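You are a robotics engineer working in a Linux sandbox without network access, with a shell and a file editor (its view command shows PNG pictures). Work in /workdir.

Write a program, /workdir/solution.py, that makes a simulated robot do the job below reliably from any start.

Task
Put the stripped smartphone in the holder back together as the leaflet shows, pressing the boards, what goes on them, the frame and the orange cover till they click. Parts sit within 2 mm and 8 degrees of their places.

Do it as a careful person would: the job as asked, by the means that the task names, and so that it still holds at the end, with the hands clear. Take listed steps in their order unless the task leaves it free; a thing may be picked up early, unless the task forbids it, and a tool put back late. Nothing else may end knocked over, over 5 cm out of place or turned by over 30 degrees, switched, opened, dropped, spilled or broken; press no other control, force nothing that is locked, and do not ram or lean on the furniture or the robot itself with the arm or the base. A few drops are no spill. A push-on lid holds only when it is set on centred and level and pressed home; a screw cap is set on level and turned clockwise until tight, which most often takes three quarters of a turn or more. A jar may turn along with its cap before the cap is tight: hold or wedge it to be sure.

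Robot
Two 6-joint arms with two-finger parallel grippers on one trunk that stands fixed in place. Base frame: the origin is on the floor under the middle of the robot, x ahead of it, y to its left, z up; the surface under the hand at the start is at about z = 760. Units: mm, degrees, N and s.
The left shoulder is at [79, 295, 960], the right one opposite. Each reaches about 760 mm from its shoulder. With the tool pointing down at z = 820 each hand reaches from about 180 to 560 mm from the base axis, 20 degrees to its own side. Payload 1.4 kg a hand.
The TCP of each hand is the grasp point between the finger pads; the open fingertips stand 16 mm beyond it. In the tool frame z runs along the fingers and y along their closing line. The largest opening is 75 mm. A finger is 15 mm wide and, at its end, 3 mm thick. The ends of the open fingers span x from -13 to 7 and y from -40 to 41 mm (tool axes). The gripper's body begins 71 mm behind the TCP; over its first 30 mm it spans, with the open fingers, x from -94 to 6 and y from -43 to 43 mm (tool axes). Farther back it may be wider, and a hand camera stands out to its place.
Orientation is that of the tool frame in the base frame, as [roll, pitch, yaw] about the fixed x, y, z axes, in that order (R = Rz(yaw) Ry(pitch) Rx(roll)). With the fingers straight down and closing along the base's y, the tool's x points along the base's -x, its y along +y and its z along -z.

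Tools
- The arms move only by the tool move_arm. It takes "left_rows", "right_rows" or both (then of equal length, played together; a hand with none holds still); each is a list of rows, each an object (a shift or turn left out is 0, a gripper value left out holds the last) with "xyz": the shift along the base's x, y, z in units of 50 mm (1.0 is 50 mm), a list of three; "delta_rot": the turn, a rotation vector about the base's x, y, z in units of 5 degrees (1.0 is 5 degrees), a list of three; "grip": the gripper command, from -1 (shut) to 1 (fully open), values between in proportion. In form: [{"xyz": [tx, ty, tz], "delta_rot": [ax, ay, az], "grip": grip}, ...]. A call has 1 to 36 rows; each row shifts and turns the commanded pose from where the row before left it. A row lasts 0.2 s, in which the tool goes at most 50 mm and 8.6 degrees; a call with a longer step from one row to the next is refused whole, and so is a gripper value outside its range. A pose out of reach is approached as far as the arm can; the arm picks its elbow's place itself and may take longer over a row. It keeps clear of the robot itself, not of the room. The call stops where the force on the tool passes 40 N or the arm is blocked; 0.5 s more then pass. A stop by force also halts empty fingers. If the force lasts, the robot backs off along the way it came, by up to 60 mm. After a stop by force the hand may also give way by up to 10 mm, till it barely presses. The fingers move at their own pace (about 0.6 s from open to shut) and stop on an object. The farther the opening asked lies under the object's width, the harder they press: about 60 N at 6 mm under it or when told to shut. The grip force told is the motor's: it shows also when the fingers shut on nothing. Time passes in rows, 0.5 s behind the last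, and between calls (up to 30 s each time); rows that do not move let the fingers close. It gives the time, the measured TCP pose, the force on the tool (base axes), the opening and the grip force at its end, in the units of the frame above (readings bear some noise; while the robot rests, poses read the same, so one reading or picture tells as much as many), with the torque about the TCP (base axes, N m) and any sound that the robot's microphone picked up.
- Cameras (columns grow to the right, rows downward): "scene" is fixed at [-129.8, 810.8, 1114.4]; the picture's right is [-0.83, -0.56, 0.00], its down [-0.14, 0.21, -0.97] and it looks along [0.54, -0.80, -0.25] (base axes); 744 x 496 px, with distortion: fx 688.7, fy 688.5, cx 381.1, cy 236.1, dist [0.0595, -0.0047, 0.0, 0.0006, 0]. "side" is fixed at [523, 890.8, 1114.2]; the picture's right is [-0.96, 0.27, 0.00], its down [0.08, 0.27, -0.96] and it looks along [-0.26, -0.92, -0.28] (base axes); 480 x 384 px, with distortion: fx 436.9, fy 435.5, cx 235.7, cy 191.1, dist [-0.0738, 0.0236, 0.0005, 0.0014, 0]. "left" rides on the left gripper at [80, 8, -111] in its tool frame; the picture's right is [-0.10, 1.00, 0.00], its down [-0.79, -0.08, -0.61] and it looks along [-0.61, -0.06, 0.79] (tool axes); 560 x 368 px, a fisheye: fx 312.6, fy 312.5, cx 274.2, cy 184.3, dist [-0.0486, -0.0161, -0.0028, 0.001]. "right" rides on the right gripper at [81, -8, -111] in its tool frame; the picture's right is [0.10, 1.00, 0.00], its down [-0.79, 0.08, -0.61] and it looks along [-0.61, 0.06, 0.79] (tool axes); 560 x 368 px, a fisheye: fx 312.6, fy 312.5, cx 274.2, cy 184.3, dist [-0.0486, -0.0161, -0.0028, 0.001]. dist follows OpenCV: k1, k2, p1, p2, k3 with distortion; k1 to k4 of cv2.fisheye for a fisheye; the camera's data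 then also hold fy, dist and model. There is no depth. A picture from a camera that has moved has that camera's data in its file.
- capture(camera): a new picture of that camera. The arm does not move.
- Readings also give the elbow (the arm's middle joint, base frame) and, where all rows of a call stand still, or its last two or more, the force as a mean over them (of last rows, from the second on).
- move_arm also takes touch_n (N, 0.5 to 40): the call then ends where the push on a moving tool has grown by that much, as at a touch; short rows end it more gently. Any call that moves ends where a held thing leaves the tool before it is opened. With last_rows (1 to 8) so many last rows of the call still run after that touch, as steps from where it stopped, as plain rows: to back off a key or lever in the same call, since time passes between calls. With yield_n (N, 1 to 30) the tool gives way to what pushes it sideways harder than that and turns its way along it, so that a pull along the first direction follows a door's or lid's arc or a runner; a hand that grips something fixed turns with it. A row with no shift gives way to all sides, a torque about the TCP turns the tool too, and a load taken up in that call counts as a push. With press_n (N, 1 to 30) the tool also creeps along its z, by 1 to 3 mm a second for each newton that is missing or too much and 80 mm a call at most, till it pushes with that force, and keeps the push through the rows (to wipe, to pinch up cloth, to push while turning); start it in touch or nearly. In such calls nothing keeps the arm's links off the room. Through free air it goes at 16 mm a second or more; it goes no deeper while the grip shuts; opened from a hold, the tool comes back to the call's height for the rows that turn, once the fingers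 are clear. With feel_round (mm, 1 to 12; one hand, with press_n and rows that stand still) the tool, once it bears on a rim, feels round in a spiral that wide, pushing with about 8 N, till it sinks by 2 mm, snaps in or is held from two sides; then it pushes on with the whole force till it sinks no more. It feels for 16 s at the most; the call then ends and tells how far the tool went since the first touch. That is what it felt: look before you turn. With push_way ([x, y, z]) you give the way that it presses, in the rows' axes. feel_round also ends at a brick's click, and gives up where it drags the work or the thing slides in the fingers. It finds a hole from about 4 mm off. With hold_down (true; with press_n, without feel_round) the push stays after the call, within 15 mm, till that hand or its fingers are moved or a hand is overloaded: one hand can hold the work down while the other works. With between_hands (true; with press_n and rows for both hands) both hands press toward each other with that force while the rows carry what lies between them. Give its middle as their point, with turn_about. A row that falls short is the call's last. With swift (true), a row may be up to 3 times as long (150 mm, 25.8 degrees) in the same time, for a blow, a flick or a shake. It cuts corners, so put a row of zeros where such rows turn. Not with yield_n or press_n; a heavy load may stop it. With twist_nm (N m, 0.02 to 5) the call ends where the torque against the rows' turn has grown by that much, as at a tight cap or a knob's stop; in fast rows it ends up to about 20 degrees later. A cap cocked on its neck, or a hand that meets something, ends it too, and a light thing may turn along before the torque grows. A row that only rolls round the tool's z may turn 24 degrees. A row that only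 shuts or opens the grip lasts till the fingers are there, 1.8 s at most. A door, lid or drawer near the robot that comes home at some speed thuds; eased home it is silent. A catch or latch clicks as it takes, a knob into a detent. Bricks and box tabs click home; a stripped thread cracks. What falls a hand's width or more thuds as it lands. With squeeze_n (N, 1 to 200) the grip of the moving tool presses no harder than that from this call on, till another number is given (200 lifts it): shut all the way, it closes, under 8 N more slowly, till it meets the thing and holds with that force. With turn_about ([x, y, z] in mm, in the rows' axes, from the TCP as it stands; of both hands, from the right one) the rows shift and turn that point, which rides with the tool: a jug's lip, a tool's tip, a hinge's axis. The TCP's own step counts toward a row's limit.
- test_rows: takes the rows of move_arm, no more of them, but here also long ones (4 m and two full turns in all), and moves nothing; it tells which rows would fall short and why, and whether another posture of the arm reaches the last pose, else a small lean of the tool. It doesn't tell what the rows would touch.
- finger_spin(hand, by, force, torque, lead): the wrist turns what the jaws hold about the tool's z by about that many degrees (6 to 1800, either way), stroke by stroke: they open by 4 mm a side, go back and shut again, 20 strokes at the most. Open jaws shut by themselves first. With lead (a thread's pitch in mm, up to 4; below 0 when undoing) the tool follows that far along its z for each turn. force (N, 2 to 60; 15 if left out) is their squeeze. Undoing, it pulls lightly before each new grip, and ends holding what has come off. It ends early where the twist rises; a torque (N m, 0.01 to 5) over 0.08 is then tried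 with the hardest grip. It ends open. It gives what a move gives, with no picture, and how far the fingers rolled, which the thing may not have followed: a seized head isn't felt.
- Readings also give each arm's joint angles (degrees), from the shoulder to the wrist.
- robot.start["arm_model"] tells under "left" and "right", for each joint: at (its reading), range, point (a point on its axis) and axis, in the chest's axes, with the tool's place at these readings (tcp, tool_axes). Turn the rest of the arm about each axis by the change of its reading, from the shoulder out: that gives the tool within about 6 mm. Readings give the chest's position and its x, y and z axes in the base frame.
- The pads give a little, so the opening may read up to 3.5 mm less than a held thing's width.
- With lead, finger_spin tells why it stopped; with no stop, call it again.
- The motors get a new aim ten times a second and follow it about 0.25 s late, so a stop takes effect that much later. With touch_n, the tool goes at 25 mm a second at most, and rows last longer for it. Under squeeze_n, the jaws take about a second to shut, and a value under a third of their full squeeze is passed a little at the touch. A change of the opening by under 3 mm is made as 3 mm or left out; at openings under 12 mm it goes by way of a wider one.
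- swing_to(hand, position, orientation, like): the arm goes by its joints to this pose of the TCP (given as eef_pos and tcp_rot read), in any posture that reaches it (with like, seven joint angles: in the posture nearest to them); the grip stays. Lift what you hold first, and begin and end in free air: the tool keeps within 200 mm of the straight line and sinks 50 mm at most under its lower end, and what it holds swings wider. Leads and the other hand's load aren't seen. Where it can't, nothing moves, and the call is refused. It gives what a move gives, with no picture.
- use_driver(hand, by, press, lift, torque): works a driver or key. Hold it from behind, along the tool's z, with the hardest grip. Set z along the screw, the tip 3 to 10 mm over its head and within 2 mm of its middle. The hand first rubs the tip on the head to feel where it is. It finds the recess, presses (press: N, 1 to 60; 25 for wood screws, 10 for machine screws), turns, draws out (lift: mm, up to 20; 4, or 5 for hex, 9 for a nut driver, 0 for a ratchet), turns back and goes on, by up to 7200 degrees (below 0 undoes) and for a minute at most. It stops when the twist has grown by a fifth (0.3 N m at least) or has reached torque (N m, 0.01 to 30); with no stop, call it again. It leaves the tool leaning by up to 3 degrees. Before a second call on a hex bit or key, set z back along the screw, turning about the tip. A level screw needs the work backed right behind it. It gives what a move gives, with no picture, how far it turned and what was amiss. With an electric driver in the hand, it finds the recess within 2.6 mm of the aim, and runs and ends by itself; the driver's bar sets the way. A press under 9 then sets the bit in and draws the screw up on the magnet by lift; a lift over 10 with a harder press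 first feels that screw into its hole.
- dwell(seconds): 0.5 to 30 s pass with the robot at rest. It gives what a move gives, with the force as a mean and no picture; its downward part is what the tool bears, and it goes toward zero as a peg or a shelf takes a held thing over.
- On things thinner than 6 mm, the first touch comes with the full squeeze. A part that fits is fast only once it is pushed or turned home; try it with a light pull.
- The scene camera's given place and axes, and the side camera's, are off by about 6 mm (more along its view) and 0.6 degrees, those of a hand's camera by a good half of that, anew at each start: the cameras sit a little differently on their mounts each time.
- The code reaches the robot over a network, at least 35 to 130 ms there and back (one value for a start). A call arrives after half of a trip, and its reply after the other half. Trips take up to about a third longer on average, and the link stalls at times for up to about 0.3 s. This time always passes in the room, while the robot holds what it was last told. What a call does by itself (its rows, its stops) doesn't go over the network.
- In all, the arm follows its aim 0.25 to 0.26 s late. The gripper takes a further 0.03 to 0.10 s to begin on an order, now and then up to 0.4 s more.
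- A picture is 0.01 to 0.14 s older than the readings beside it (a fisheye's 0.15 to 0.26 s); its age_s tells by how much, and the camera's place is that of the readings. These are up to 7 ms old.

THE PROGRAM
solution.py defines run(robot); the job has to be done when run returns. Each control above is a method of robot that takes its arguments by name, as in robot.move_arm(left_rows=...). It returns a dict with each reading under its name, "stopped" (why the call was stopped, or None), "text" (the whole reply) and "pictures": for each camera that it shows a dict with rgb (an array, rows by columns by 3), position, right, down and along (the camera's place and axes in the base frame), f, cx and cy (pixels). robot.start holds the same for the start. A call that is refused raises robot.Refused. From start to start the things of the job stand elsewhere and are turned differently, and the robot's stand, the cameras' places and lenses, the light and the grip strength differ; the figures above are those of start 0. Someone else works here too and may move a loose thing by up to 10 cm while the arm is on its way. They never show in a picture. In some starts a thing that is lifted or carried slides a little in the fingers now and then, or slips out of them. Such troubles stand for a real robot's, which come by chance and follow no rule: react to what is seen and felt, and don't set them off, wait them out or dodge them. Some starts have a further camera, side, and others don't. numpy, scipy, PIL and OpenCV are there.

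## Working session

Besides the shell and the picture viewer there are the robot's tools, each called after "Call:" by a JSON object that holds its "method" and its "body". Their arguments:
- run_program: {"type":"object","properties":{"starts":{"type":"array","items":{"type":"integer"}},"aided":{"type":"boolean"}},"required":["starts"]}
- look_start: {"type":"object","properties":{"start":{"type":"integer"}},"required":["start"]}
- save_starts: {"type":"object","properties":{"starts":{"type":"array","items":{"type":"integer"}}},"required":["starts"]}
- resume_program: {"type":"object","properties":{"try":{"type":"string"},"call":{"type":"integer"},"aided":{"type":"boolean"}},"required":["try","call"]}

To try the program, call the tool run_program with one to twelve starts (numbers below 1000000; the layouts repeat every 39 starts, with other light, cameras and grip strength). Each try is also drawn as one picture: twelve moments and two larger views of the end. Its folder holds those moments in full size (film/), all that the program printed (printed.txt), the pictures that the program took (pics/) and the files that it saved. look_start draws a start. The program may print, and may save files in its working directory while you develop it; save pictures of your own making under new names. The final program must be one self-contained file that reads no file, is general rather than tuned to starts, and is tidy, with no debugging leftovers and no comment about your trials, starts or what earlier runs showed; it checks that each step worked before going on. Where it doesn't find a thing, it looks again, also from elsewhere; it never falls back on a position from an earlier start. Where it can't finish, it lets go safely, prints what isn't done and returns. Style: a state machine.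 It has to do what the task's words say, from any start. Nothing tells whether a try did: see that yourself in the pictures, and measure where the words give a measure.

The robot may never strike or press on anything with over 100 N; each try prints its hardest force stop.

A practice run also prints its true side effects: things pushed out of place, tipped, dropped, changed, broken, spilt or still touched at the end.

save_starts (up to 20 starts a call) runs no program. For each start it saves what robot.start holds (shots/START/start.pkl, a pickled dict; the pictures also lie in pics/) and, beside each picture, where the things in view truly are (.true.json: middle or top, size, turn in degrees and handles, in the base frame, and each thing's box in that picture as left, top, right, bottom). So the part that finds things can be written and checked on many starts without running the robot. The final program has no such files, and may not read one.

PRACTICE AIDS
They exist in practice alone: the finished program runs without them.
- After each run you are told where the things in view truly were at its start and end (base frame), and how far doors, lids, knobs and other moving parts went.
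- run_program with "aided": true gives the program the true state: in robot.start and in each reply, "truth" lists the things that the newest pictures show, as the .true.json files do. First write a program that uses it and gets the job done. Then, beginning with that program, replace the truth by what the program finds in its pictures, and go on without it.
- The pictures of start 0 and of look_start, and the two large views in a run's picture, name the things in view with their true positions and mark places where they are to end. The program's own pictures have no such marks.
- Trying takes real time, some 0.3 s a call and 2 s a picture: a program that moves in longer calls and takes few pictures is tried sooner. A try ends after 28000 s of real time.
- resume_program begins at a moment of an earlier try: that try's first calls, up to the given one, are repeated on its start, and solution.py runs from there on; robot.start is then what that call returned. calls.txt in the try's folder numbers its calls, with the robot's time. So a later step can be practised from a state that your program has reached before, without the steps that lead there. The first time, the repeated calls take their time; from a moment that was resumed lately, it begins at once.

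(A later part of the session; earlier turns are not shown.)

```bash
cd /workdir; cat dev/src/10_geometry.py dev/src/20_shapes.py dev/src/40_arm.py
```

```text
import enum
import itertools
import math
from dataclasses import dataclass, field

import cv2
import numpy as np
from scipy.spatial.transform import Rotation

cv2.setNumThreads(1)
DEG = math.pi / 180


# ---------------------------------------------------------------- geometry

def pose(rotation=None, place=(0, 0, 0)):
    m = np.eye(4)
    if rotation is not None:
        m[:3, :3] = rotation
    m[:3, 3] = place
    return m


def shift(x=0.0, y=0.0, z=0.0):
    return pose(None, (x, y, z))


def inverse(m):
    return pose(m[:3, :3].T, -m[:3, :3].T @ m[:3, 3])


def apply(m, points):
    return np.asarray(points, float) @ m[:3, :3].T + m[:3, 3]


def spin(axis, angle):
    """Rotation matrix about a unit axis (radians)."""
    x, y, z = axis
    c, s = math.cos(angle), math.sin(angle)
    t = 1 - c
    return np.array([[t * x * x + c, t * x * y - s * z, t * x * z + s * y],
                     [t * x * y + s * z, t * y * y + c, t * y * z - s * x],
                     [t * x * z - s * y, t * y * z + s * x, t * z * z + c]])


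def turn(axis, degrees):
    """Pose that turns about the x, y or z axis."""
    return pose(spin(np.eye(3)["xyz".index(axis)], degrees * DEG))


def from_vector(vector):
    angle = math.sqrt(vector @ vector)
    return spin(vector / angle, angle) if angle > 1e-12 else np.eye(3)


def to_vector(rotation):
    return cv2.Rodrigues(np.ascontiguousarray(rotation))[0].ravel() if np.trace(rotation) < 2.99 else \
        0.5 * np.array([rotation[2, 1] - rotation[1, 2], rotation[0, 2] - rotation[2, 0],
                        rotation[1, 0] - rotation[0, 1]]) * (1 + (3 - np.trace(rotation)) / 6)


def from_twist(twist):
    return pose(from_vector(twist[3:]), twist[:3])


def to_twist(m):
    return np.concatenate([m[:3, 3], to_vector(m[:3, :3])])


def apart(a, b):
    """Distance (mm) and angle (degrees) between two poses."""
    twist = to_twist(inverse(a) @ b)
    return np.linalg.norm(twist[:3]), np.linalg.norm(twist[3:]) / DEG


def heading(m):
    return math.atan2(m[1, 0], m[0, 0]) / DEG


def unit(vector):
    vector = np.asarray(vector, float)
    return vector / (np.linalg.norm(vector, axis=-1, keepdims=True) + 1e-12)


def certainty(mm, degrees):
    """Information matrix of a pose that is known to within these spreads."""
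    spread = np.concatenate([np.broadcast_to(mm, 3), np.broadcast_to(degrees, 3) * DEG])
    return np.diag(spread ** -2.0)


FINGERS_DOWN = pose(np.diag([-1.0, 1.0, -1.0]))


def hand_pose(place, bearing=0.0, lean=0.0):
    """The hand with its fingers closing level, leaning its tips out towards a bearing."""
    return shift(*place) @ turn("z", bearing) @ turn("y", -lean) @ FINGERS_DOWN


# ---------------------------------------------------------------- edge models
# An edge model has a row for each sample point: place, direction, the way into the face that it
# bounds, the colour step expected on entering that face (zero: any), and the normals of the two
# faces that meet there.

UP = np.array([0.0, 0.0, 1.0])
ANY = (0, 0, 0)
BLUE, YELLOW, DARK, WOOD = np.array([[45, 130, 160], [200, 160, 40], [65, 65, 68], [150, 115, 50.0]])


def edge(a, b, inward, step=ANY, faces=(UP, UP), gap=2.0, trim=1.0):
    a, b = np.array(a, float), np.array(b, float)
    length = np.linalg.norm(b - a)
    trim = min(trim, length / 3)
    along = np.linspace(trim, length - trim, max(2, round((length - 2 * trim) / gap) + 1))
    rest = np.concatenate([unit(b - a), inward, unit(step), *faces])
    return np.hstack([a + along[:, None] * unit(b - a), np.tile(rest, (len(along), 1))])


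def outline(x0, x1, y0, y1, z, step=ANY, gap=2.0, trim=1.0):
    """The four edges of a level rectangle."""
    more = dict(step=step, gap=gap, trim=trim)
    return np.vstack([edge((x0, y0, z), (x0, y1, z), (1, 0, 0), **more),
                      edge((x1, y0, z), (x1, y1, z), (-1, 0, 0), **more),
                      edge((x0, y0, z), (x1, y0, z), (0, 1, 0), **more),
                      edge((x0, y1, z), (x1, y1, z), (0, -1, 0), **more)])


def moved(edges, m):
    vectors = edges.reshape(-1, 6, 3).copy()
    vectors[:, [0, 1, 2, 4, 5]] = vectors[:, [0, 1, 2, 4, 5]] @ m[:3, :3].T
    vectors[:, 0] += m[:3, 3]
    return vectors.reshape(-1, 18)


# ---------------------------------------------------------------- the bench
# The mat frame has its origin on the mat under the holder's middle, x away from the robot,
# y along the phone towards its camera end and z up.

TABLE_Z = -6.0
MAT = (-190.2, 79.9, -330.8, 330.8)
JAWS = [(30.9, 35.95, -21.25, 21.25), (-35.95, -30.9, -21.25, 21.25),
        (-16.3, 16.3, 71.5, 76.53), (-16.3, 16.3, -76.53, -71.5)]
JAW_Z = 19.3
HOLDER = (39.92, 88.0, 15.58)
FLOOR_Z = 19.5
TRAVEL_Z = 75.0
STAND_FRONT, STAND_TOP, PILLAR = 167.0, 855.0, 85.0     # the robot's stand and the radius of a shoulder on it
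LEAFLET_FOOT, LEAFLET_NORMAL, LEAFLET_SPAN = np.array([83.0, 0, -3]), np.array([-0.866, 0, 0.5]), (-170, 260)


def bench_edges():
    x, y, z = HOLDER
    x0, x1, y0, y1 = MAT
    rows = [outline(*jaw, JAW_Z, YELLOW - DARK, gap=1.5) for jaw in JAWS]
    for inward, a, b in (((-1, 0, 0), (x, -y, z), (x, y, z)), ((0, 1, 0), (-x, -y, z), (x, -y, z)),
                         ((0, -1, 0), (-x, y, z), (x, y, z))):
        rows.append(edge(a, b, inward, DARK - BLUE, (np.array(inward),) * 2, gap=3.0, trim=3.0))
    for inward, a, b, beyond in (((-1, 0, 0), (x1, y0, 0), (x1, y1, 0), WOOD),
                                 ((1, 0, 0), (x0, y0, 0), (x0, y1, 0), DARK),
                                 ((0, 1, 0), (x0, y0, 0), (x1, y0, 0), DARK),
                                 ((0, -1, 0), (x0, y1, 0), (x1, y1, 0), DARK)):
        rows.append(edge(a, b, inward, BLUE - beyond, gap=7.0, trim=15.0))
    return np.vstack(rows)


BENCH_EDGES = bench_edges()

# ---------------------------------------------------------------- the hand
# In the tool frame the straight side of the fingers faces the camera (+x), and they flare out
# on the other side.

TIP_Z, TIP_HALF, TIP_THICK = 15.3, 6.0, 2.7
FULL_OPENING = 75.0
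HAND_HULL = np.array([[x, y, z] for x, z, half in ((6, -58, 55), (-94, -60, 55), (-98, -130, 45), (-90, -200, 50),
                                                   (0, -200, 50), (102, -110, 24), (82, -92, 24))
                      for y in (-half, half)])
FINGER_SECTIONS = [(TIP_Z, -TIP_HALF, TIP_THICK), (1, -18, 5.2), (-12.3, -30, 7.5), (-28, -48, 14), (-45, -70, 21),
                   (-60, -90, 23)]      # z, the flared side's x, thickness


def finger_corners(opening, side):
    return np.array([[x, side * (opening / 2 + y), z] for z, back, thick in FINGER_SECTIONS
                     for x in (TIP_HALF, back) for y in (0, thick)])


def finger_edges(opening):
    rows = []
    for side in (-1, 1):
        inner_tip, outer_tip, knee, root, back_tip, flare = (np.array([
            [5.7, 0, 14.75], [6.06, 2.69, 15.44], [6.18, 7.51, -12.28], [6.26, 21.08, -45], [-6.18, -0.1, 13.95],
            [-30.9, 0.78, -14]]) + [0, opening / 2, 0]) * [1, side, 1]
        front, inner = np.eye(3)[0], np.array([0, -side, 0])
        for a, b, inward, face in ((outer_tip, knee, inner, front), (knee, root, inner, front),
                                   (inner_tip, outer_tip, -UP, front), (inner_tip, back_tip, -UP, inner),
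                                   (back_tip, flare, front, inner)):
            rows.append(edge(a, b, inward, (-0.4, -1, -1), (face, face), gap=1.6, trim=1.5))
    return np.vstack(rows)


# ---------------------------------------------------------------- an arm

class Trouble(Exception):
    """A step that didn't go as planned."""


class Chain:
    """An arm's joints as its motors reckon them, in the base frame."""

    def __init__(self, start, name):
        model = start["arm_model"][name]
        chest = pose(np.array(start["chest axes"]).T, start["chest position"])
        self.used = [i for i, (low, high) in enumerate(model["range"]) if high > low]
        self.zero = np.array(model["at"])[self.used] * DEG
        self.limits = np.array(model["range"])[self.used].T * DEG
        self.points = apply(chest, model["point"])[self.used]
        self.axes = unit(np.array(model["axis"]) @ chest[:3, :3].T)[self.used]
        self.tool = chest @ pose(np.array(model["tool_axes"]).T, model["tcp"])
        self.tool[:3, :3] = Rotation.from_matrix(self.tool[:3, :3]).as_matrix()

    def forward(self, q):
        """The tool's pose and its Jacobian."""
        rotation, place, axes, points = np.eye(3), np.zeros(3), [], []
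        for axis, point, angle in zip(self.axes, self.points, q - self.zero):
            axes.append(rotation @ axis)
            points.append(rotation @ point + place)
            rotation = rotation @ spin(axis, angle)
            place = points[-1] - rotation @ point
        tool = pose(rotation, place) @ self.tool
        a, r = np.array(axes).T, (tool[:3, 3] - np.array(points)).T
        return tool, np.array([a[1] * r[2] - a[2] * r[1], a[2] * r[0] - a[0] * r[2], a[0] * r[1] - a[1] * r[0], *a])

    def solve(self, goal, q, margin=0.0):
        """Joint angles for a pose, sought from q on; None where it is out of reach."""
        weights, last = np.array([1, 1, 1, 200, 200, 200.0]), math.inf
        for count in range(60):
            tool, jacobian = self.forward(q)
            miss = np.concatenate([goal[:3, 3] - tool[:3, 3], to_vector(goal[:3, :3] @ tool[:3, :3].T)]) * weights
            size = np.linalg.norm(miss)
            if size < 0.01:
                return q
            if count > 8 and size > 0.97 * last:
                break
            a, last = jacobian * weights[:, None], size
            change = np.linalg.solve(a.T @ a + np.eye(6) * (0.1 + 5 * size), a.T @ miss)
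            q = np.clip(q + change * min(1, 0.5 / np.abs(change).max()), self.limits[0] + margin, self.limits[1] - margin)
        return None


class Arm:
    """One arm with its hand and camera. Poses are those of the true hand, in the mat frame.

    A Kalman filter learns from each picture of the bench how the true hand differs from the
    readings: the base's pose, joint offsets, sag, the tool's seat and the joints' passing play.
    """

    BASE, OFFSET, SAG, SEAT, PLAY = slice(0, 6), slice(6, 12), slice(12, 15), slice(15, 21), slice(21, 27)
    PLAY_SPREAD = np.array([0.16, 0.1, 0.12, 0.24, 0.2, 0.2]) * DEG
    FRICTION = np.array([0.3, 0.7, 0.45, 0.5, 0.45, 0.4]) * DEG
    STIFFNESS = np.array([80, 80, 80, 10, 10, 10.0]) * 1000     # N mm a radian

    def __init__(self, robot, name):
        self.robot, self.name = robot, name
        self.side = 1 if name == "left" else -1
        self.chain = Chain(robot.start, name)
        self.read(robot.start)
        self.aim = self.q.copy()
        self.mount = inverse(self.reading) @ View(robot.start["pictures"][name]).camera
        self.base = np.eye(4)
        self.state = np.zeros(27)
        self.state[[4, 7]] = -0.8 * DEG, 0.65 * DEG
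        self.spread = np.diag(np.concatenate([
            [20, 30, 5, 0.5 * DEG, 0.5 * DEG, 3 * DEG], np.array([1, 1, 1.5, 2.5, 2.5, 2.5]) * DEG,
            np.full(3, 0.7 * DEG), [0.5, 0.5, 0.5, 0.25 * DEG, 0.25 * DEG, 0.25 * DEG], self.PLAY_SPREAD]) ** 2)
        self.seen_at = self.q.copy()
        self.rest = self.chain.solve(hand_pose((270, 340 * self.side, 1000), 10 * self.side), self.q)

    # -- where the hand is

    def read(self, reply):
        self.reply = reply
        angles = Rotation.from_euler("xyz", reply[self.name + "_tcp_rot"], degrees=True)
        self.reading = pose(angles.as_matrix(), reply[self.name + "_eef_pos"])
        joints = np.array(reply[self.name + "_joint angles"])[self.chain.used] * DEG
        finer = self.chain.solve(self.reading, joints, -0.1)
        self.q = joints if finer is None else finer
        self.opening = reply[self.name + "_width"]

    def slack(self, q, state):
        """True joint angles less the read ones."""
        slack = state[self.OFFSET] + state[self.PLAY]
        slack[1:4] += state[self.SAG] * [math.sin(q[1]) + math.sin(q[1] + q[2]) - 1.5,
                                        math.sin(q[1] + q[2]) - 0.8, math.cos(q[1] + q[2] + q[3]) + 0.9]
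        return slack

    def hand_at(self, q, state=None):
        state = self.state if state is None else state
        tool = self.chain.forward(q + self.slack(q, state))[0]
        return from_twist(state[self.BASE]) @ self.base @ tool @ from_twist(state[self.SEAT])

    @property
    def hand(self):
        return self.hand_at(self.q)

    @property
    def shoulder(self):
        return apply(self.base, self.chain.points[0])

    def joints_for(self, hand, near=None, margin=2.0):
        """The readings at which the true hand has this pose, or None."""
        tool = inverse(from_twist(self.state[self.BASE]) @ self.base) @ hand @ inverse(from_twist(self.state[self.SEAT]))
        if near is None:
            out = tool[:3, 3] - 44 * tool[:3, 0] - 170 * tool[:3, 2] - self.chain.points[0]
            bearing = math.atan2(out[1], out[0])
            roll = (math.atan2(-tool[0, 1], tool[1, 1]) - bearing + math.pi) % (2 * math.pi) - math.pi
            near = np.array([bearing * self.chain.axes[0, 2], 0.8, 1.2, 1.1, 1.57, roll * self.chain.axes[5, 2]])
        q = self.chain.solve(tool, near, -4 * DEG)
        if q is None:
            return None
        q = q - self.slack(q, self.state)
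        low, high = self.chain.limits
        return q if np.all(q > low + margin * DEG) and np.all(q < high - margin * DEG) else None

    def capture(self):
        """A picture from the hand's camera, with the readings that belong to it."""
        view = View(self.robot.capture(camera=self.name)["pictures"][self.name])
        view.q, view.opening = self.q, self.opening
        return view

    def locate(self, view, edges):
        """Finds the bench in a picture, learns from it, and gives the view its true camera pose."""
        kept = np.ones(27)
        kept[self.PLAY] = 0.9 * np.exp(-np.abs(view.q - self.seen_at) / (1.5 * DEG))
        self.state, self.spread, self.seen_at = self.state * kept, self.spread * np.outer(kept, kept), view.q
        self.spread[self.PLAY, self.PLAY] += np.diag((1 - kept[self.PLAY] ** 2) * self.PLAY_SPREAD ** 2)
        hand = self.hand_at(view.q)
        view.camera = hand @ self.mount
        view.hide_hand(self.mount, view.opening, 3)
        slopes = np.array([to_twist(hand @ inverse(self.hand_at(view.q, self.state + nudge))) / 1e-4
                           for nudge in 1e-4 * np.eye(27)]).T
        information = np.linalg.inv(slopes @ self.spread @ slopes.T)
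        fit = fit_edges([(view, edges)], np.eye(4), information, (6, 4, 2.5, 1.5))
        if fit.share < 0.5 or np.trace(np.linalg.inv(information)[:3, :3]) > 10 ** 2:
            tries = [fit_edges([(view, edges)], guess, information, (10, 7, 4, 2.5, 1.5), np.eye(4))
                     for guess in find_bench(view)]
            fit = max([fit] + tries, key=lambda f: f.matched)
        view.located = fit.matched > 40 and fit.share > 0.3
        view.fit = fit
        if view.located:
            gain = self.spread @ slopes.T @ information
            self.state = self.state + gain @ to_twist(fit.pose)
            self.spread = self.spread - gain @ (np.linalg.inv(information) - np.linalg.inv(fit.information)) @ gain.T
            self.spread = (self.spread + self.spread.T) / 2
            view.camera = inverse(fit.pose) @ view.camera
            left = inverse(self.hand_at(view.q)) @ view.camera @ inverse(self.mount)
            self.state[self.SEAT] = to_twist(from_twist(self.state[self.SEAT]) @ left)
        view.hand = view.camera @ inverse(self.mount)
        return view

    def find_mount(self, views):
        """Learns from the fingers' outlines how the camera truly sits on the hand."""
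        for view in views:
            view.camera = np.eye(4)
        sights = [(view, moved(finger_edges(view.opening), inverse(self.mount))) for view in views]
        tries = [fit_edges(sights, shift(x, y), certainty((2, 2, 4), 0.2), (8, 5, 3, 2, 1.5), np.eye(4))
                 for x in (-3, 0, 3) for y in (-3, 0, 3)]
        fit = max(tries, key=lambda f: f.matched)
        self.mount = self.mount @ inverse(fit.pose)
        return fit

    # -- room

    def clearance(self, hand, opening=FULL_OPENING):
        """How far the hand's body keeps from the bench, the leaflet and the robot's stand."""
        hull = apply(hand, HAND_HULL)
        over_holder = np.all(np.abs(hull[:, :2]) < np.array(HOLDER[:2]) + 30, axis=1)
        gaps = [(hull[:, 2] - np.where(over_holder, 32, 14)).min()]
        hull = np.vstack([hull, apply(hand, finger_corners(opening, 1)), apply(hand, finger_corners(opening, -1))])
        aside = np.maximum(LEAFLET_SPAN[0] - hull[:, 1], hull[:, 1] - LEAFLET_SPAN[1]) - 25
        gaps.append(np.maximum((hull - LEAFLET_FOOT) @ LEAFLET_NORMAL, aside).min())
        hull = apply(inverse(self.base), hull)
        gaps.append(np.maximum(hull[:, 0] - STAND_FRONT, hull[:, 2] - STAND_TOP).min() - 10)
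        gaps.append(np.linalg.norm(np.abs(hull[:, :2]) - np.abs(self.chain.points[0, :2]), axis=1).min() - PILLAR)
        return min(gaps)

    def reach(self, hand, opening=FULL_OPENING, near=None):
        """Joint angles for a pose that leaves the hand room, or None."""
        return self.joints_for(hand, near) if self.clearance(hand, opening) > 3 else None

    def above(self, q):
        """Postures that lead from this one up to the travelling height."""
        hand, postures = self.hand_at(q), []
        inward = unit((self.shoulder - hand[:3, 3]) * [1, 1, 0])
        while hand[2, 3] < TRAVEL_Z - 1:
            rise = min(TRAVEL_Z - hand[2, 3], 25.0)
            for draw in (0, 0.3, 0.7, 1.5):
                higher = shift(*(rise * (UP + draw * inward))) @ hand
                found = self.joints_for(higher, postures[-1] if postures else q, 0.5)
                if found is not None and found[2] > min(q[2], 14 * DEG) - DEG:
                    break
            else:
                break
            hand = higher
            postures.append(found)
        return postures

    def passable(self, start, end):
        ends = [self.hand_at(start), self.hand_at(end)]
        hands = [self.hand_at(start + (end - start) * part) for part in np.linspace(0, 1, 14)[1:-1]]
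        return (min(map(self.clearance, hands)) > min(15, *(self.clearance(hand) - 3 for hand in ends))
                and min(hand[2, 3] for hand in hands) > min(TRAVEL_Z, *(hand[2, 3] for hand in ends)) - 8)

    def route(self, end):
        """Postures that lead to a goal over everything on the bench."""
        out, back = [self.aim] + self.above(self.aim), [end] + self.above(end)
        ways = [[]]
        for part in (0.3, 0.6, 1.0):
            ways.append([q + part * (self.rest - q) * [0, 1, 1, 1, 1, 0] for q in (out[-1], back[-1])])
        for way in ways:
            stops = [out[-1]] + way + [back[-1]]
            if all(self.passable(a, b) for a, b in zip(stops, stops[1:])):
                break
        return out[1:] + way + back[::-1]

    # -- moving

    def rows(self, path):
        tools = [self.chain.forward(q)[0] for q in [self.aim, *path]]
        return [{"xyz": ((b[:3, 3] - a[:3, 3]) / 50).tolist(),
                 "delta_rot": (to_vector(b[:3, :3] @ a[:3, :3].T) / (5 * DEG)).tolist()}
                for a, b in zip(tools, tools[1:])]

    def play(self, path, opening=None, **options):
        """Sends joint angles as rows."""
        rows = self.rows(path)
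        if opening is not None:
            rows[0]["grip"] = float(np.clip(2 * opening / FULL_OPENING - 1, -1, 1))
        for chunk in np.array_split(rows, math.ceil(len(rows) / 36)):
            self.read(self.robot.move_arm(**{self.name + "_rows": list(chunk)}, **options))
            if self.reply["stopped"]:
                self.aim = self.q.copy()
                return False
        self.aim = np.array(path[-1])
        return True

    def ramp(self, stops, speed=35.0):
        """Joint angles from the aim through these postures, in steps that a row can make."""
        path = []
        for start, end in zip([self.aim] + stops, stops):
            knots = [self.chain.forward(start + (end - start) * part)[0] for part in np.linspace(0, 1, 7)]
            steps = np.array([apart(a, b) for a, b in zip(knots, knots[1:])])
            count = max(1, math.ceil(6.3 * (steps / (speed, min(7.5, speed))).max()))
            path += [start + (end - start) * i / count for i in range(1, count + 1)]
        return path

    def shiver(self, q, rows=10, size=1.8):
        """Rows that shake about a posture ever less, so that friction leaves the joints there."""
        return [q + (-1) ** i * self.FRICTION * size * (1 - 0.75 * i / rows) for i in range(rows)] + [q]

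    def travel(self, end, opening=None):
        """Goes to a posture through free air."""
        for _ in range(3):
            arrived = self.play(self.ramp(self.route(end)) + [end], opening)
            if arrived and np.abs(self.q - end).max() < 3 * DEG:
                return
            self.aim = self.q.copy()
        raise Trouble(f"the {self.name} arm can't get to its goal")

    def settle(self, end, speed=12.0, opening=None):
        """Goes straight to a posture near by and comes to rest closely on it."""
        if not self.play(self.ramp([end], speed) + self.shiver(end), opening):
            raise Trouble(f"the {self.name} hand met something")
        self.aim = self.aim + 0.7 * (self.q - self.aim)

    def park(self):
        if np.abs(self.q - self.rest).max() > 3 * DEG:
            self.travel(self.rest)
```

```bash
cd /workdir; cat dev/src/25_parts.py dev/src/30_view.py
```

```text
# ---------------------------------------------------------------- the parts
# A part's frame has its origin under its middle and, once it is seated, the mat frame's axes.

class Paint(enum.Enum):
    """Brightness against the mat's (log), red over green, green over blue; then their spreads."""
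    MAT = (-0.2, -0.22, -0.065, 0.35, 0.055, 0.03)
    TABLE = (-1.2, 0.035, 0.04, 0.3, 0.04, 0.035)
    WOOD = (-0.1, 0.13, 0.25, 0.4, 0.04, 0.06)
    RED = (-0.28, 0.31, 0.02, 0.3, 0.09, 0.04)
    AMBER = (-0.1, 0.17, 0.135, 0.35, 0.05, 0.045)
    ORANGE = (-0.2, 0.27, 0.125, 0.4, 0.055, 0.04)
    BLACK = (-0.85, -0.01, 0.0, 0.4, 0.05, 0.04)
    GREY = (-0.45, -0.01, 0.01, 0.35, 0.045, 0.04)
    STEEL = (0.0, 0.01, 0.025, 0.45, 0.04, 0.035)
    WHITE = (0.4, 0.0, 0.02, 0.35, 0.045, 0.04)
    GOLD = (0.1, 0.08, 0.16, 0.5, 0.045, 0.06)
    YELLOW = (0.05, 0.1, 0.26, 0.35, 0.045, 0.09)
    BLUE = (-0.3, -0.07, -0.14, 0.3, 0.045, 0.045)
    GREEN = (-0.45, -0.19, 0.14, 0.4, 0.11, 0.07)
    NAVY = (-0.5, -0.06, -0.07, 0.4, 0.06, 0.06)
    SHADOW = (-1.5, -0.12, -0.04, 0.5, 0.08, 0.04)
    DIM_WHITE = (-0.35, -0.04, 0.0, 0.35, 0.06, 0.04)
    DIM_ORANGE = (-0.75, 0.18, 0.11, 0.4, 0.07, 0.05)
    MIRROR = (-0.6, -0.2, -0.045, 0.4, 0.09, 0.035)

    @property
    def rgb(self):
        light, warm, green = self.value[:3]
        return math.exp(light) * (1 + np.array([2 * warm + green, green - warm, -warm - 2 * green]))


PAINTS = list(Paint)


@dataclass
class Shape:
    """A block, a disc or a flat patch on a part; one without paint is a hole."""
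    size: tuple
    z: tuple
    paint: Paint
    side: Paint = None
    at: tuple = (0.0, 0.0)
    corner: float = 0.0
    solid: bool = True

    def covers(self, points, margin=0.0):
        beyond = np.abs(points[:, :2] - self.at) - np.array(self.size) / 2 + self.corner
        return np.linalg.norm(np.maximum(beyond, 0), axis=1) + np.minimum(beyond.max(1), 0) < self.corner + margin

    def rim(self, gap):
        """Points round its outline, and their outward normals."""
        flat, points, normals = np.array(self.size) / 2 - self.corner, [], []
        trim = 0 if self.corner else 0.9
        for normal in np.array([[1, 0], [0, 1], [-1, 0], [0, -1]]):
            across = normal[::-1] * [-1, 1]
            out, half = abs(flat @ normal), abs(flat @ across)
            if half > trim:
                for along in np.linspace(trim - half, half - trim, max(2, int(2 * half / gap))):
                    points.append((out + self.corner) * normal + along * across)
                    normals.append(normal)
            count = math.ceil(self.corner * math.pi / 2 / gap)
            for angle in (np.arange(count) + 0.5) * math.pi / 2 / max(count, 1):
                normals.append(normal * math.cos(angle) + across * math.sin(angle))
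                points.append(out * normal + half * across + self.corner * normals[-1])
        return np.array(points) + self.at, np.column_stack([normals, np.zeros(len(normals))])


def patch(size, z, paint, at=(0.0, 0.0), corner=0.0):
    return Shape(size, (z, z), paint, None, at, corner, False)


def spot(width, z, paint, at=(0.0, 0.0)):
    return patch((width, width), z, paint, at, width / 2)


def socket(size, at, board):
    """The low wall round a seat on a board."""
    return [Shape((size[0] + 2.5, size[1] + 2.5), (2, 3.1), Paint.WHITE, None, at), patch(size, 2.85, board, at)]


@dataclass
class Grip:
    """Two opposite faces: their normal's axis, their middle, how far apart and how long and high they are."""
    axis: int
    middle: tuple
    width: float
    length: float
    z: tuple
    floor: float        # the fingers stay this far over the part's underside at its seat
    cost: float = 0.0


class Part:
    def __init__(self, name, shapes, seat, symmetry, grips=None, floor=0.0, on=None, clicks=True, stand=None):
        self.name, self.shapes, self.symmetry, self.on, self.clicks = name, shapes, symmetry, on, clicks
        self.seat, self.stand = shift(*seat), stand
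        solids = [shape for shape in shapes if shape.solid]
        self.half = np.max([np.abs(s.at) + np.array(s.size) / 2 for s in solids], axis=0)
        self.height = max(s.z[1] for s in solids)
        self.radius = np.linalg.norm(self.half)
        self.middle = np.array([0, 0, self.height / 2])
        self.corners = np.array(list(itertools.product(*zip(-self.half, self.half), (0, self.height))))
        self.blocks = np.array([[[*(s.at + k * np.array(s.size) / 2), z] for k, z in zip((-1, 1), s.z)] for s in solids])
        self.grips = grips or [Grip(axis, (0, 0), 2 * self.half[axis], 2 * self.half[1 - axis], (0, self.height), floor)
                               for axis in (0, 1)]
        self.edges = np.vstack([rows for shape in shapes for rows in self.edges_of(shape)])
        self.samples = np.vstack([rows for shape in shapes if shape.paint for rows in self.samples_of(shape)])

    def edges_of(self, shape):
        points, outward = shape.rim(1.2 if self.radius < 20 else 2.0)
        below = [s.paint for s in self.shapes[:self.shapes.index(shape)] if s.covers(np.array([shape.at]))[0]]
        step = unit(shape.paint.rgb - below[-1].rgb) if below and shape.paint and below[-1] else ANY
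        each = np.ones((len(points), 1))
        along = np.cross(UP, outward)
        yield np.hstack([points, each * shape.z[1], along, -outward, each * step, each * UP, each * UP])
        if shape.side:
            facing = outward - 0.25 * UP
            yield np.hstack([points, each * shape.z[0], along, each * UP, each * ANY, facing, facing])
            yield np.hstack([points, each * shape.z[0], along, -outward, each * ANY, each * -UP, each * -UP])

    def samples_of(self, shape):
        """Rows of place, normal, area and paint over its faces."""
        def rows(points, z, normals, area, paint):
            return np.column_stack(np.broadcast_arrays(*points.T, z, *np.transpose(normals), area, PAINTS.index(paint)))
        size, gap = np.array(shape.size), max(1.1, math.sqrt(np.prod(shape.size)) / 9)
        counts = np.ceil(size / gap).astype(int)
        grid = (np.indices(counts).reshape(2, -1).T + 0.5) / counts * size - size / 2 + shape.at
        grid = grid[shape.covers(grid)]
        later = self.shapes[self.shapes.index(shape) + 1:]
        bare = ~np.any([s.covers(grid) for s in later] + [np.zeros(len(grid), bool)], axis=0)
        yield rows(grid[bare], shape.z[1], UP, np.prod(size / counts), shape.paint)
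        if shape.side:
            yield rows(grid, shape.z[0], -UP, np.prod(size / counts), shape.paint)
            points, outward = shape.rim(1.5 * gap)
            for part in (0.3, 0.7):
                yield rows(points, np.interp(part, (0, 1), shape.z), outward, 0.75 * gap * np.ptp(shape.z), shape.side)

    def edges_from(self, eye):
        """The edges that the part itself doesn't hide from a place in its frame."""
        points = self.edges[:, None, :3]
        way = unit(eye - points) + 1e-9
        inset = np.array([0.5, 0.5, 0.3])
        a, b = (self.blocks[:, 0] + inset - points) / way, (self.blocks[:, 1] - inset - points) / way
        hidden = np.maximum(np.minimum(a, b).max(2), 0.6) < np.maximum(a, b).min(2)
        return self.edges[~hidden.any(1)]

    def turns(self):
        """The turns about its z that leave it as it is."""
        return [turn("z", 360 * i / self.symmetry) for i in range(self.symmetry)]


def make_parts():
    """The parts in the leaflet's order."""
    p, disc = Paint, 12
    wall = 2.6
    logic = Part("logic board", [
        Shape((50, 34.5), (0, 2), p.NAVY, p.SHADOW), *socket((13.1, 15.2), (13.15, -7.85), p.NAVY),
        *socket((15.2, 14.2), (-11.5, -6.7), p.NAVY), *socket((10.2, 10.2), (12.0, 10.7), p.NAVY),
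        *socket((12.2, 12.2), (-12.5, 10.2), p.NAVY),
        *[Shape((3.5, 12.05), (2, 6.55), p.STEEL, None, (x, 0.1)) for x in (-23.27, 23.27)]],
        (0, 30.8, FLOOR_Z), 1, stand=(15, 135),
        grips=[Grip(0, (0, 0.1), 50, 12, (2, 6.5), 3.0)] + [Grip(1, (x, 0.1), 12, 3.5, (2, 6.5), 3.4, 3) for x in (-23.3, 23.3)])
    charging = Part("charging board", [
        Shape((28.1, 21.3), (0, 2), p.GREEN, p.SHADOW), *socket((12.2, 18.3), (-7.02, -0.36), p.GREEN),
        Shape((7, 6.85), (2, 5.55), p.WHITE, None, (6.75, -7.9))],
        (-6.3, -54.1, FLOOR_Z), 1, stand=(30, -135),
        grips=[Grip(axis, (6.75, -7.9), 7, 7, (2, 5.5), floor) for axis, floor in ((0, 3.3), (1, 2.6))])
    return [
        Part("headphone module", [Shape((7.9, 12.9), (0, 5.7), p.WHITE, p.DIM_WHITE),
                                  *[patch((5.85, 1.55), 5.9, p.GOLD, (0, y)) for y in (-3.63, 0, 3.63)]],
             (16.9, 57.1, FLOOR_Z), 1, floor=wall, clicks=False),
        Part("selfie camera", [Shape((9.1, 9.1), (0, 5.0), p.AMBER, p.DIM_ORANGE), spot(5.85, 5.25, p.BLACK)],
             (-16.9, 59.1, FLOOR_Z), 4, floor=wall, clicks=False),
        Part("earpiece", [Shape((13.95, 6.95), (0, 4.95), p.BLACK, p.SHADOW), patch((11.4, 4.9), 5.15, p.RED)],
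             (0, 60.6, FLOOR_Z), 2, floor=wall, clicks=False),
        Part("vibration motor", [Shape((9.85, 9.85), (0, 5.1), p.WHITE, p.MIRROR, corner=4.925), spot(6.6, 5.25, p.BLUE)],
             (17.4, -55.1, FLOOR_Z), disc, floor=wall, clicks=False),
        charging, logic,
        Part("sim reader", [Shape((13.1, 15.1), (0, 3.7), p.WHITE, p.DIM_WHITE), patch((7.9, 8.9), 3.9, p.RED),
                            patch((4.7, 5.3), 3.95, p.GOLD)],
             (13.15, -7.85, 2), 2, floor=1.4, on=logic, stand=(-150, 15)),
        Part("shield can", [Shape((15.0, 14.05), (0, 3.7), p.GOLD, p.GREEN)],
             (-11.5, -6.7, 2), 2, floor=1.4, on=logic, stand=(-150, 135)),
        Part("wide camera", [Shape((10, 10), (0, 5.15), p.BLACK, p.SHADOW), spot(5.8, 5.9, p.BLUE), spot(2.8, 5.9, p.BLACK)],
             (12.0, 10.7, 2), 4, floor=1.6, on=logic),
        Part("main camera", [Shape((11.9, 11.9), (0, 6.75), p.WHITE, p.MIRROR), spot(9.65, 7.15, p.BLACK)],
             (-12.5, 10.2, 2), 4, floor=2.0, on=logic),
        Part("loudspeaker", [Shape((11.9, 18), (0, 5.2), p.GREY, p.SHADOW), patch((8.5, 13.3), 5.6, p.STEEL)],
             (-7.02, -0.36, 2), 2, floor=1.6, on=charging),
        Part("battery", [Shape((48, 52), (0, 5.85), p.WHITE, p.DIM_WHITE), patch((48, 4.4), 5.9, p.YELLOW, (0, 23.8))],
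             (0, -15.1, FLOOR_Z), 1, floor=2.8, clicks=False),
        Part("link strip", [Shape((7.2, 60.2), (4.3, 5.27), p.AMBER),
                            *[Shape((6.3, 5.1), (0, 5.55), p.WHITE, p.SHADOW, (0, y)) for y in (-33.33, 33.33)]],
             (1.2, -15, FLOOR_Z + 2), 2,
             grips=[Grip(0, (0, 0), 7, 50, (4.3, 5.3), 4.0)] + [Grip(0, (0, y), 7, 6, (0, 5.5), 2, 1) for y in (-33.3, 33.3)]),
        Part("connector clip", [Shape((18.6, 9.1), (1.4, 2.35), p.STEEL),
                                *[Shape((5.6, 8.9), (0, 3.6), p.STEEL, p.MIRROR, (x, 0)) for x in (-12.1, 12.1)],
                                *[spot(1.85, 3.7, p.BLACK, (x, 0)) for x in (-12.0, 12.0)]],
             (1.2, -11.5, 5.7), 2, floor=0.8, on=logic, stand=(-97, -75)),
        Part("mid frame", [Shape((55.6, 137), (0, 10.5), p.GREY, p.SHADOW, corner=7.2), patch((53, 53.9), 10.5, None, (0, -14.95)),
                           patch((36.6, 13.4), 10.7, p.WHITE, (0, 23.66)), spot(10.7, 10.5, None, (-12.5, 40.75)),
                           spot(8.7, 10.5, None, (12.1, 41.25))],
             (0, 0, FLOOR_Z), 1, floor=4.0),
        Part("rear cover", [Shape((59.05, 140), (0, 10.3), p.ORANGE, p.DIM_ORANGE, corner=9.3),
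                            patch((41.9, 17.9), 10.7, p.BLACK, (0, 40.73), 5.2)],
             (0, 0, FLOOR_Z + 1), 1, floor=4.0)]


# ---------------------------------------------------------------- pictures

class View:
    """A picture with its lens and its camera's pose."""

    def __init__(self, picture):
        self.rgb = picture["rgb"]
        self.focal = np.array([picture["f"], picture.get("fy", picture["f"])])
        self.centre = np.array([picture["cx"], picture["cy"]])
        self.dist = np.array(picture.get("dist", np.zeros(5)), float)
        self.fisheye = picture.get("model") == "fisheye"
        axes = np.array([picture["right"], picture["down"], picture["along"]]).T
        self.camera = pose(Rotation.from_matrix(axes).as_matrix(), picture["position"])
        self.free = np.zeros(self.rgb.shape[:2], bool)
        self.free[4:-4, 4:-4] = True
        self.tints = None

    def lens(self, points):
        """Pixels of points in the camera's frame."""
        k, flat, depth = self.dist, points[..., :2], points[..., 2:]
        if self.fisheye:
            radius = np.linalg.norm(flat, axis=-1, keepdims=True) + 1e-9
            angle = np.minimum(np.arctan2(radius, depth), 1.3)
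            a2 = angle * angle
            flat = flat * angle * (1 + a2 * (k[0] + a2 * (k[1] + a2 * (k[2] + a2 * k[3])))) / radius
        else:
            flat = np.clip(flat / np.maximum(depth, 1e-3), -1.2, 1.2)
            r2 = (flat * flat).sum(-1, keepdims=True)
            flat = flat * (1 + r2 * (k[0] + r2 * k[1]))
        return flat * self.focal + self.centre

    def pixels(self, points):
        return self.lens(apply(inverse(self.camera), points))

    def shows(self, pixels):
        rows, columns = self.free.shape
        u = np.clip(np.rint(pixels[..., 0]).astype(int), 0, columns - 1)
        v = np.clip(np.rint(pixels[..., 1]).astype(int), 0, rows - 1)
        return self.free[v, u]

    def colours(self, pixels, image=None):
        flat = pixels.astype(np.float32).reshape(-1, pixels.shape[-2], 2)
        image = self.rgb.astype(np.float32) if image is None else image
        parts = [cv2.remap(image, flat[i:i + 30000], None, cv2.INTER_LINEAR) for i in range(0, len(flat), 30000)]
        return np.concatenate(parts).reshape(*pixels.shape[:-1], -1)

    def plan(self, x, y, z):
        """Colours on a level grid (rows x, columns y), and where they are seen."""
        pixels = self.pixels(np.stack(np.broadcast_arrays(x[:, None], y[None], z), -1))
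        return self.colours(pixels), self.shows(pixels)

    def hide_hand(self, mount, opening, margin):
        hidden = np.zeros(self.free.shape, np.uint8)
        for side in (-1, 1):
            corners = self.lens(apply(inverse(mount), finger_corners(opening, side)))
            for piece in (corners[:12], corners[8:]):
                cv2.fillConvexPoly(hidden, cv2.convexHull(np.rint(16 * piece).astype(np.int32)), 1, shift=4)
        hidden = cv2.dilate(hidden, cv2.getStructuringElement(cv2.MORPH_ELLIPSE, (2 * margin + 1,) * 2))
        v, u = np.indices(hidden.shape)
        self.free = (hidden == 0) & (np.hypot(u - self.centre[0], v - self.centre[1]) < 0.9 * self.focal[0])
        self.free &= (v > 3) & (v < self.centre[1] + 0.3 * self.focal[1]) & (u > 3) & (u < u.max() - 3)


def find_edges(view, placed, edges, reach):
    """Looks across each visible model edge for the picture's edge.

    Returns its offsets (pixels), their strengths, and the offsets' slopes for a twist of the model.
    """
    to_camera = inverse(view.camera) @ placed
    sight = unit(inverse(to_camera)[:3, 3] - edges[:, :3])
    edges = edges[((sight * edges[:, 12:15]).sum(1) > 0.03) | ((sight * edges[:, 15:18]).sum(1) > 0.03)]
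    points = apply(to_camera, edges[:, :3])
    pixels = view.lens(points)
    seen = view.shows(pixels)
    edges, points, pixels = edges[seen], points[seen], pixels[seen]
    if not len(edges):
        return np.zeros(0), np.zeros(0), np.zeros((0, 6))
    slopes = np.stack([view.lens(points + 0.01 * axis) - pixels for axis in to_camera[:3, :3].T], 1) / 0.01
    along = unit((slopes * edges[:, 3:6, None]).sum(1))
    across = np.stack([-along[:, 1], along[:, 0]], 1)
    across *= np.where(((slopes * edges[:, 6:9, None]).sum(1) * across).sum(1) < 0, -1, 1)[:, None]
    steps = np.arange(-reach - 1, reach + 1.01, 0.5)
    grid = (pixels[:, None, None] + steps[:, None, None] * across[:, None, None]
            + np.array([-1.0, 0, 1])[:, None] * along[:, None, None]).astype(np.float32)
    profile = cv2.remap(view.rgb.astype(np.float32), grid.reshape(len(edges), -1, 2), None, cv2.INTER_CUBIC)
    profile = profile.reshape(len(edges), len(steps), 3, 3).mean(2)
    change, steps = profile[:, 2:] - profile[:, :-2], steps[1:-1]
    size = np.linalg.norm(change, axis=2) + 1e-6
    expected = np.maximum((change * edges[:, None, 9:12]).sum(2), 0) ** 2 / size
    response = np.where(edges[:, 9:12].any(1)[:, None], expected, size)
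    before, middle, after = response[:, :-2], response[:, 1:-1], response[:, 2:]
    merit = np.where((middle >= before) & (middle >= after), middle, 0) * np.exp(-0.5 * (steps[1:-1] / reach) ** 2)
    best = np.arange(len(edges)), merit.argmax(1)
    a, b, c = before[best], middle[best], after[best]
    offsets = steps[1:-1][best[1]] + 0.25 * np.clip((a - c) / (a - 2 * b + c - 1e-9), -1, 1)
    slopes = (slopes * across[:, None]).sum(2)
    return offsets, np.where(merit[best] > 0, b, 0), np.hstack([slopes, np.cross(edges[:, :3], slopes)])


@dataclass
class Fit:
    pose: np.ndarray
    information: np.ndarray
    matched: float      # how many sample points lie on an edge of the picture
    share: float        # and what part of the visible ones that is


def fit_edges(sights, start, information, reaches, expected=None):
    """The pose at which edge models lie best on their pictures; sights are (view, edges) pairs."""
    expected = start if expected is None else expected
    placed, total, matched, count = start, information, 0.0, 0
    for reach in reaches:
        offsets, strengths, slopes = map(np.concatenate, zip(*(
            find_edges(view, placed, edges, reach) for view, edges in sights)))
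        trust = strengths ** 2 / (strengths ** 2 + 6.0 ** 2)
        strayed, twist = to_twist(inverse(expected) @ placed), np.zeros(6)
        for width in (0.8, 0.6, 0.4, 0.3, 0.3):
            weights = 4 * trust / (1 + ((offsets - slopes @ twist) / max(width * reach, 0.5)) ** 2) ** 2
            total = (slopes * weights[:, None]).T @ slopes + information
            twist = np.linalg.solve(total, slopes.T @ (weights * offsets) - information @ strayed)
        placed = placed @ from_twist(twist)
        matched, count = (trust * (np.abs(offsets - slopes @ twist) < 0.7)).sum(), len(offsets)
    return Fit(placed, total, matched, matched / max(count, 1))


def blueness(colours):
    """From 0 to 1: how much a colour is the mat's."""
    red, green, blue = np.moveaxis(colours, -1, 0)
    cool = (np.minimum(green, blue) - red) / (np.maximum(green, blue) + 25)
    even = green / (blue + 1)
    return np.clip((cool - 0.14) / 0.14, 0, 1) * np.clip((even - 0.58) / 0.1, 0, 1) * np.clip((1.25 - even) / 0.15, 0, 1)


def find_mat(views, height):
    """The mat frame in the base frame, roughly, from pictures whose cameras are in the base frame."""
    cell, best = 5.0, (0.0, None)
    x, y = np.arange(-100, 1100, cell), np.arange(-800, 800, cell)
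    votes = np.zeros((len(x), len(y)), np.float32)
    for view in views:
        colours, seen = view.plan(x, y, height)
        blue = blueness(colours)
        votes += seen * (blue - 0.5 * (1 - blue) * (colours[..., 0] > 1.3 * colours[..., 2] + 10) - 0.1)
    u, v = np.meshgrid(np.arange(-50, 51) * cell, np.arange(-80, 81) * cell, indexing="ij")
    for bearing in range(-12, 13, 2):
        local = apply(turn("z", -bearing), np.stack([u, v, 0 * u], -1))
        depth = np.minimum.reduce([local[..., 0] - MAT[0], MAT[1] - local[..., 0],
                                   local[..., 1] - MAT[2], MAT[3] - local[..., 1]])
        pattern = (np.clip(depth / cell, -1, 1) * (depth > -40)).astype(np.float32)
        scores = cv2.matchTemplate(votes, pattern, cv2.TM_CCORR) / (pattern > 0).sum()
        i, j = np.unravel_index(scores.argmax(), scores.shape)
        if scores[i, j] > best[0]:
            best = scores[i, j], shift(x[i + 50], y[j + 80], height) @ turn("z", bearing)
    return best[1] if best[0] > 0.25 else None


def find_bench(view):
    """Guesses at the bench's pose in a view whose camera pose may be far off."""
    cell = 2.0
    x, y = np.arange(-260, 150, cell), np.arange(-400, 400, cell)
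    u, v = np.meshgrid(x[20:-20], y[20:-20], indexing="ij")
    low, low_seen = view.plan(x, y, 0.0)
    high, high_seen = view.plan(x, y, JAW_Z)
    blue = (blueness(low) - 0.5) * low_seen
    yellow = np.clip(5 * (high[..., 1] - high[..., 2]) / (high.sum(-1) + 30), 0, 1) * high_seen
    guesses = []
    for bearing in (-6, -3, 0, 3, 6):
        a, b, _ = np.moveaxis(apply(turn("z", -bearing), np.stack([u, v, 0 * u], -1)), -1, 0)
        depth = np.minimum.reduce([a - MAT[0], MAT[1] - a, b - MAT[2], MAT[3] - b])
        jaws = sum(((a > x0 - 1) & (a < x1 + 1) & (b > y0) & (b < y1)) for x0, x1, y0, y1 in JAWS).astype(np.float32)
        patterns = ((blue, np.clip(depth / 6, -1, 1) * (np.abs(depth) < 25)),
                    (yellow, 12 * (cv2.GaussianBlur(jaws, (0, 0), 1) - cv2.GaussianBlur(jaws, (0, 0), 3))))
        scores = [cv2.matchTemplate(image.astype(np.float32), pattern.astype(np.float32), cv2.TM_CCORR)
                  for image, pattern in patterns]
        for score in (scores[0] + scores[1], scores[1]):
            i, j = np.unravel_index(score.argmax(), score.shape)
            guesses.append(shift((i - 20) * cell, (j - 20) * cell) @ turn("z", bearing))
    return guesses
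```

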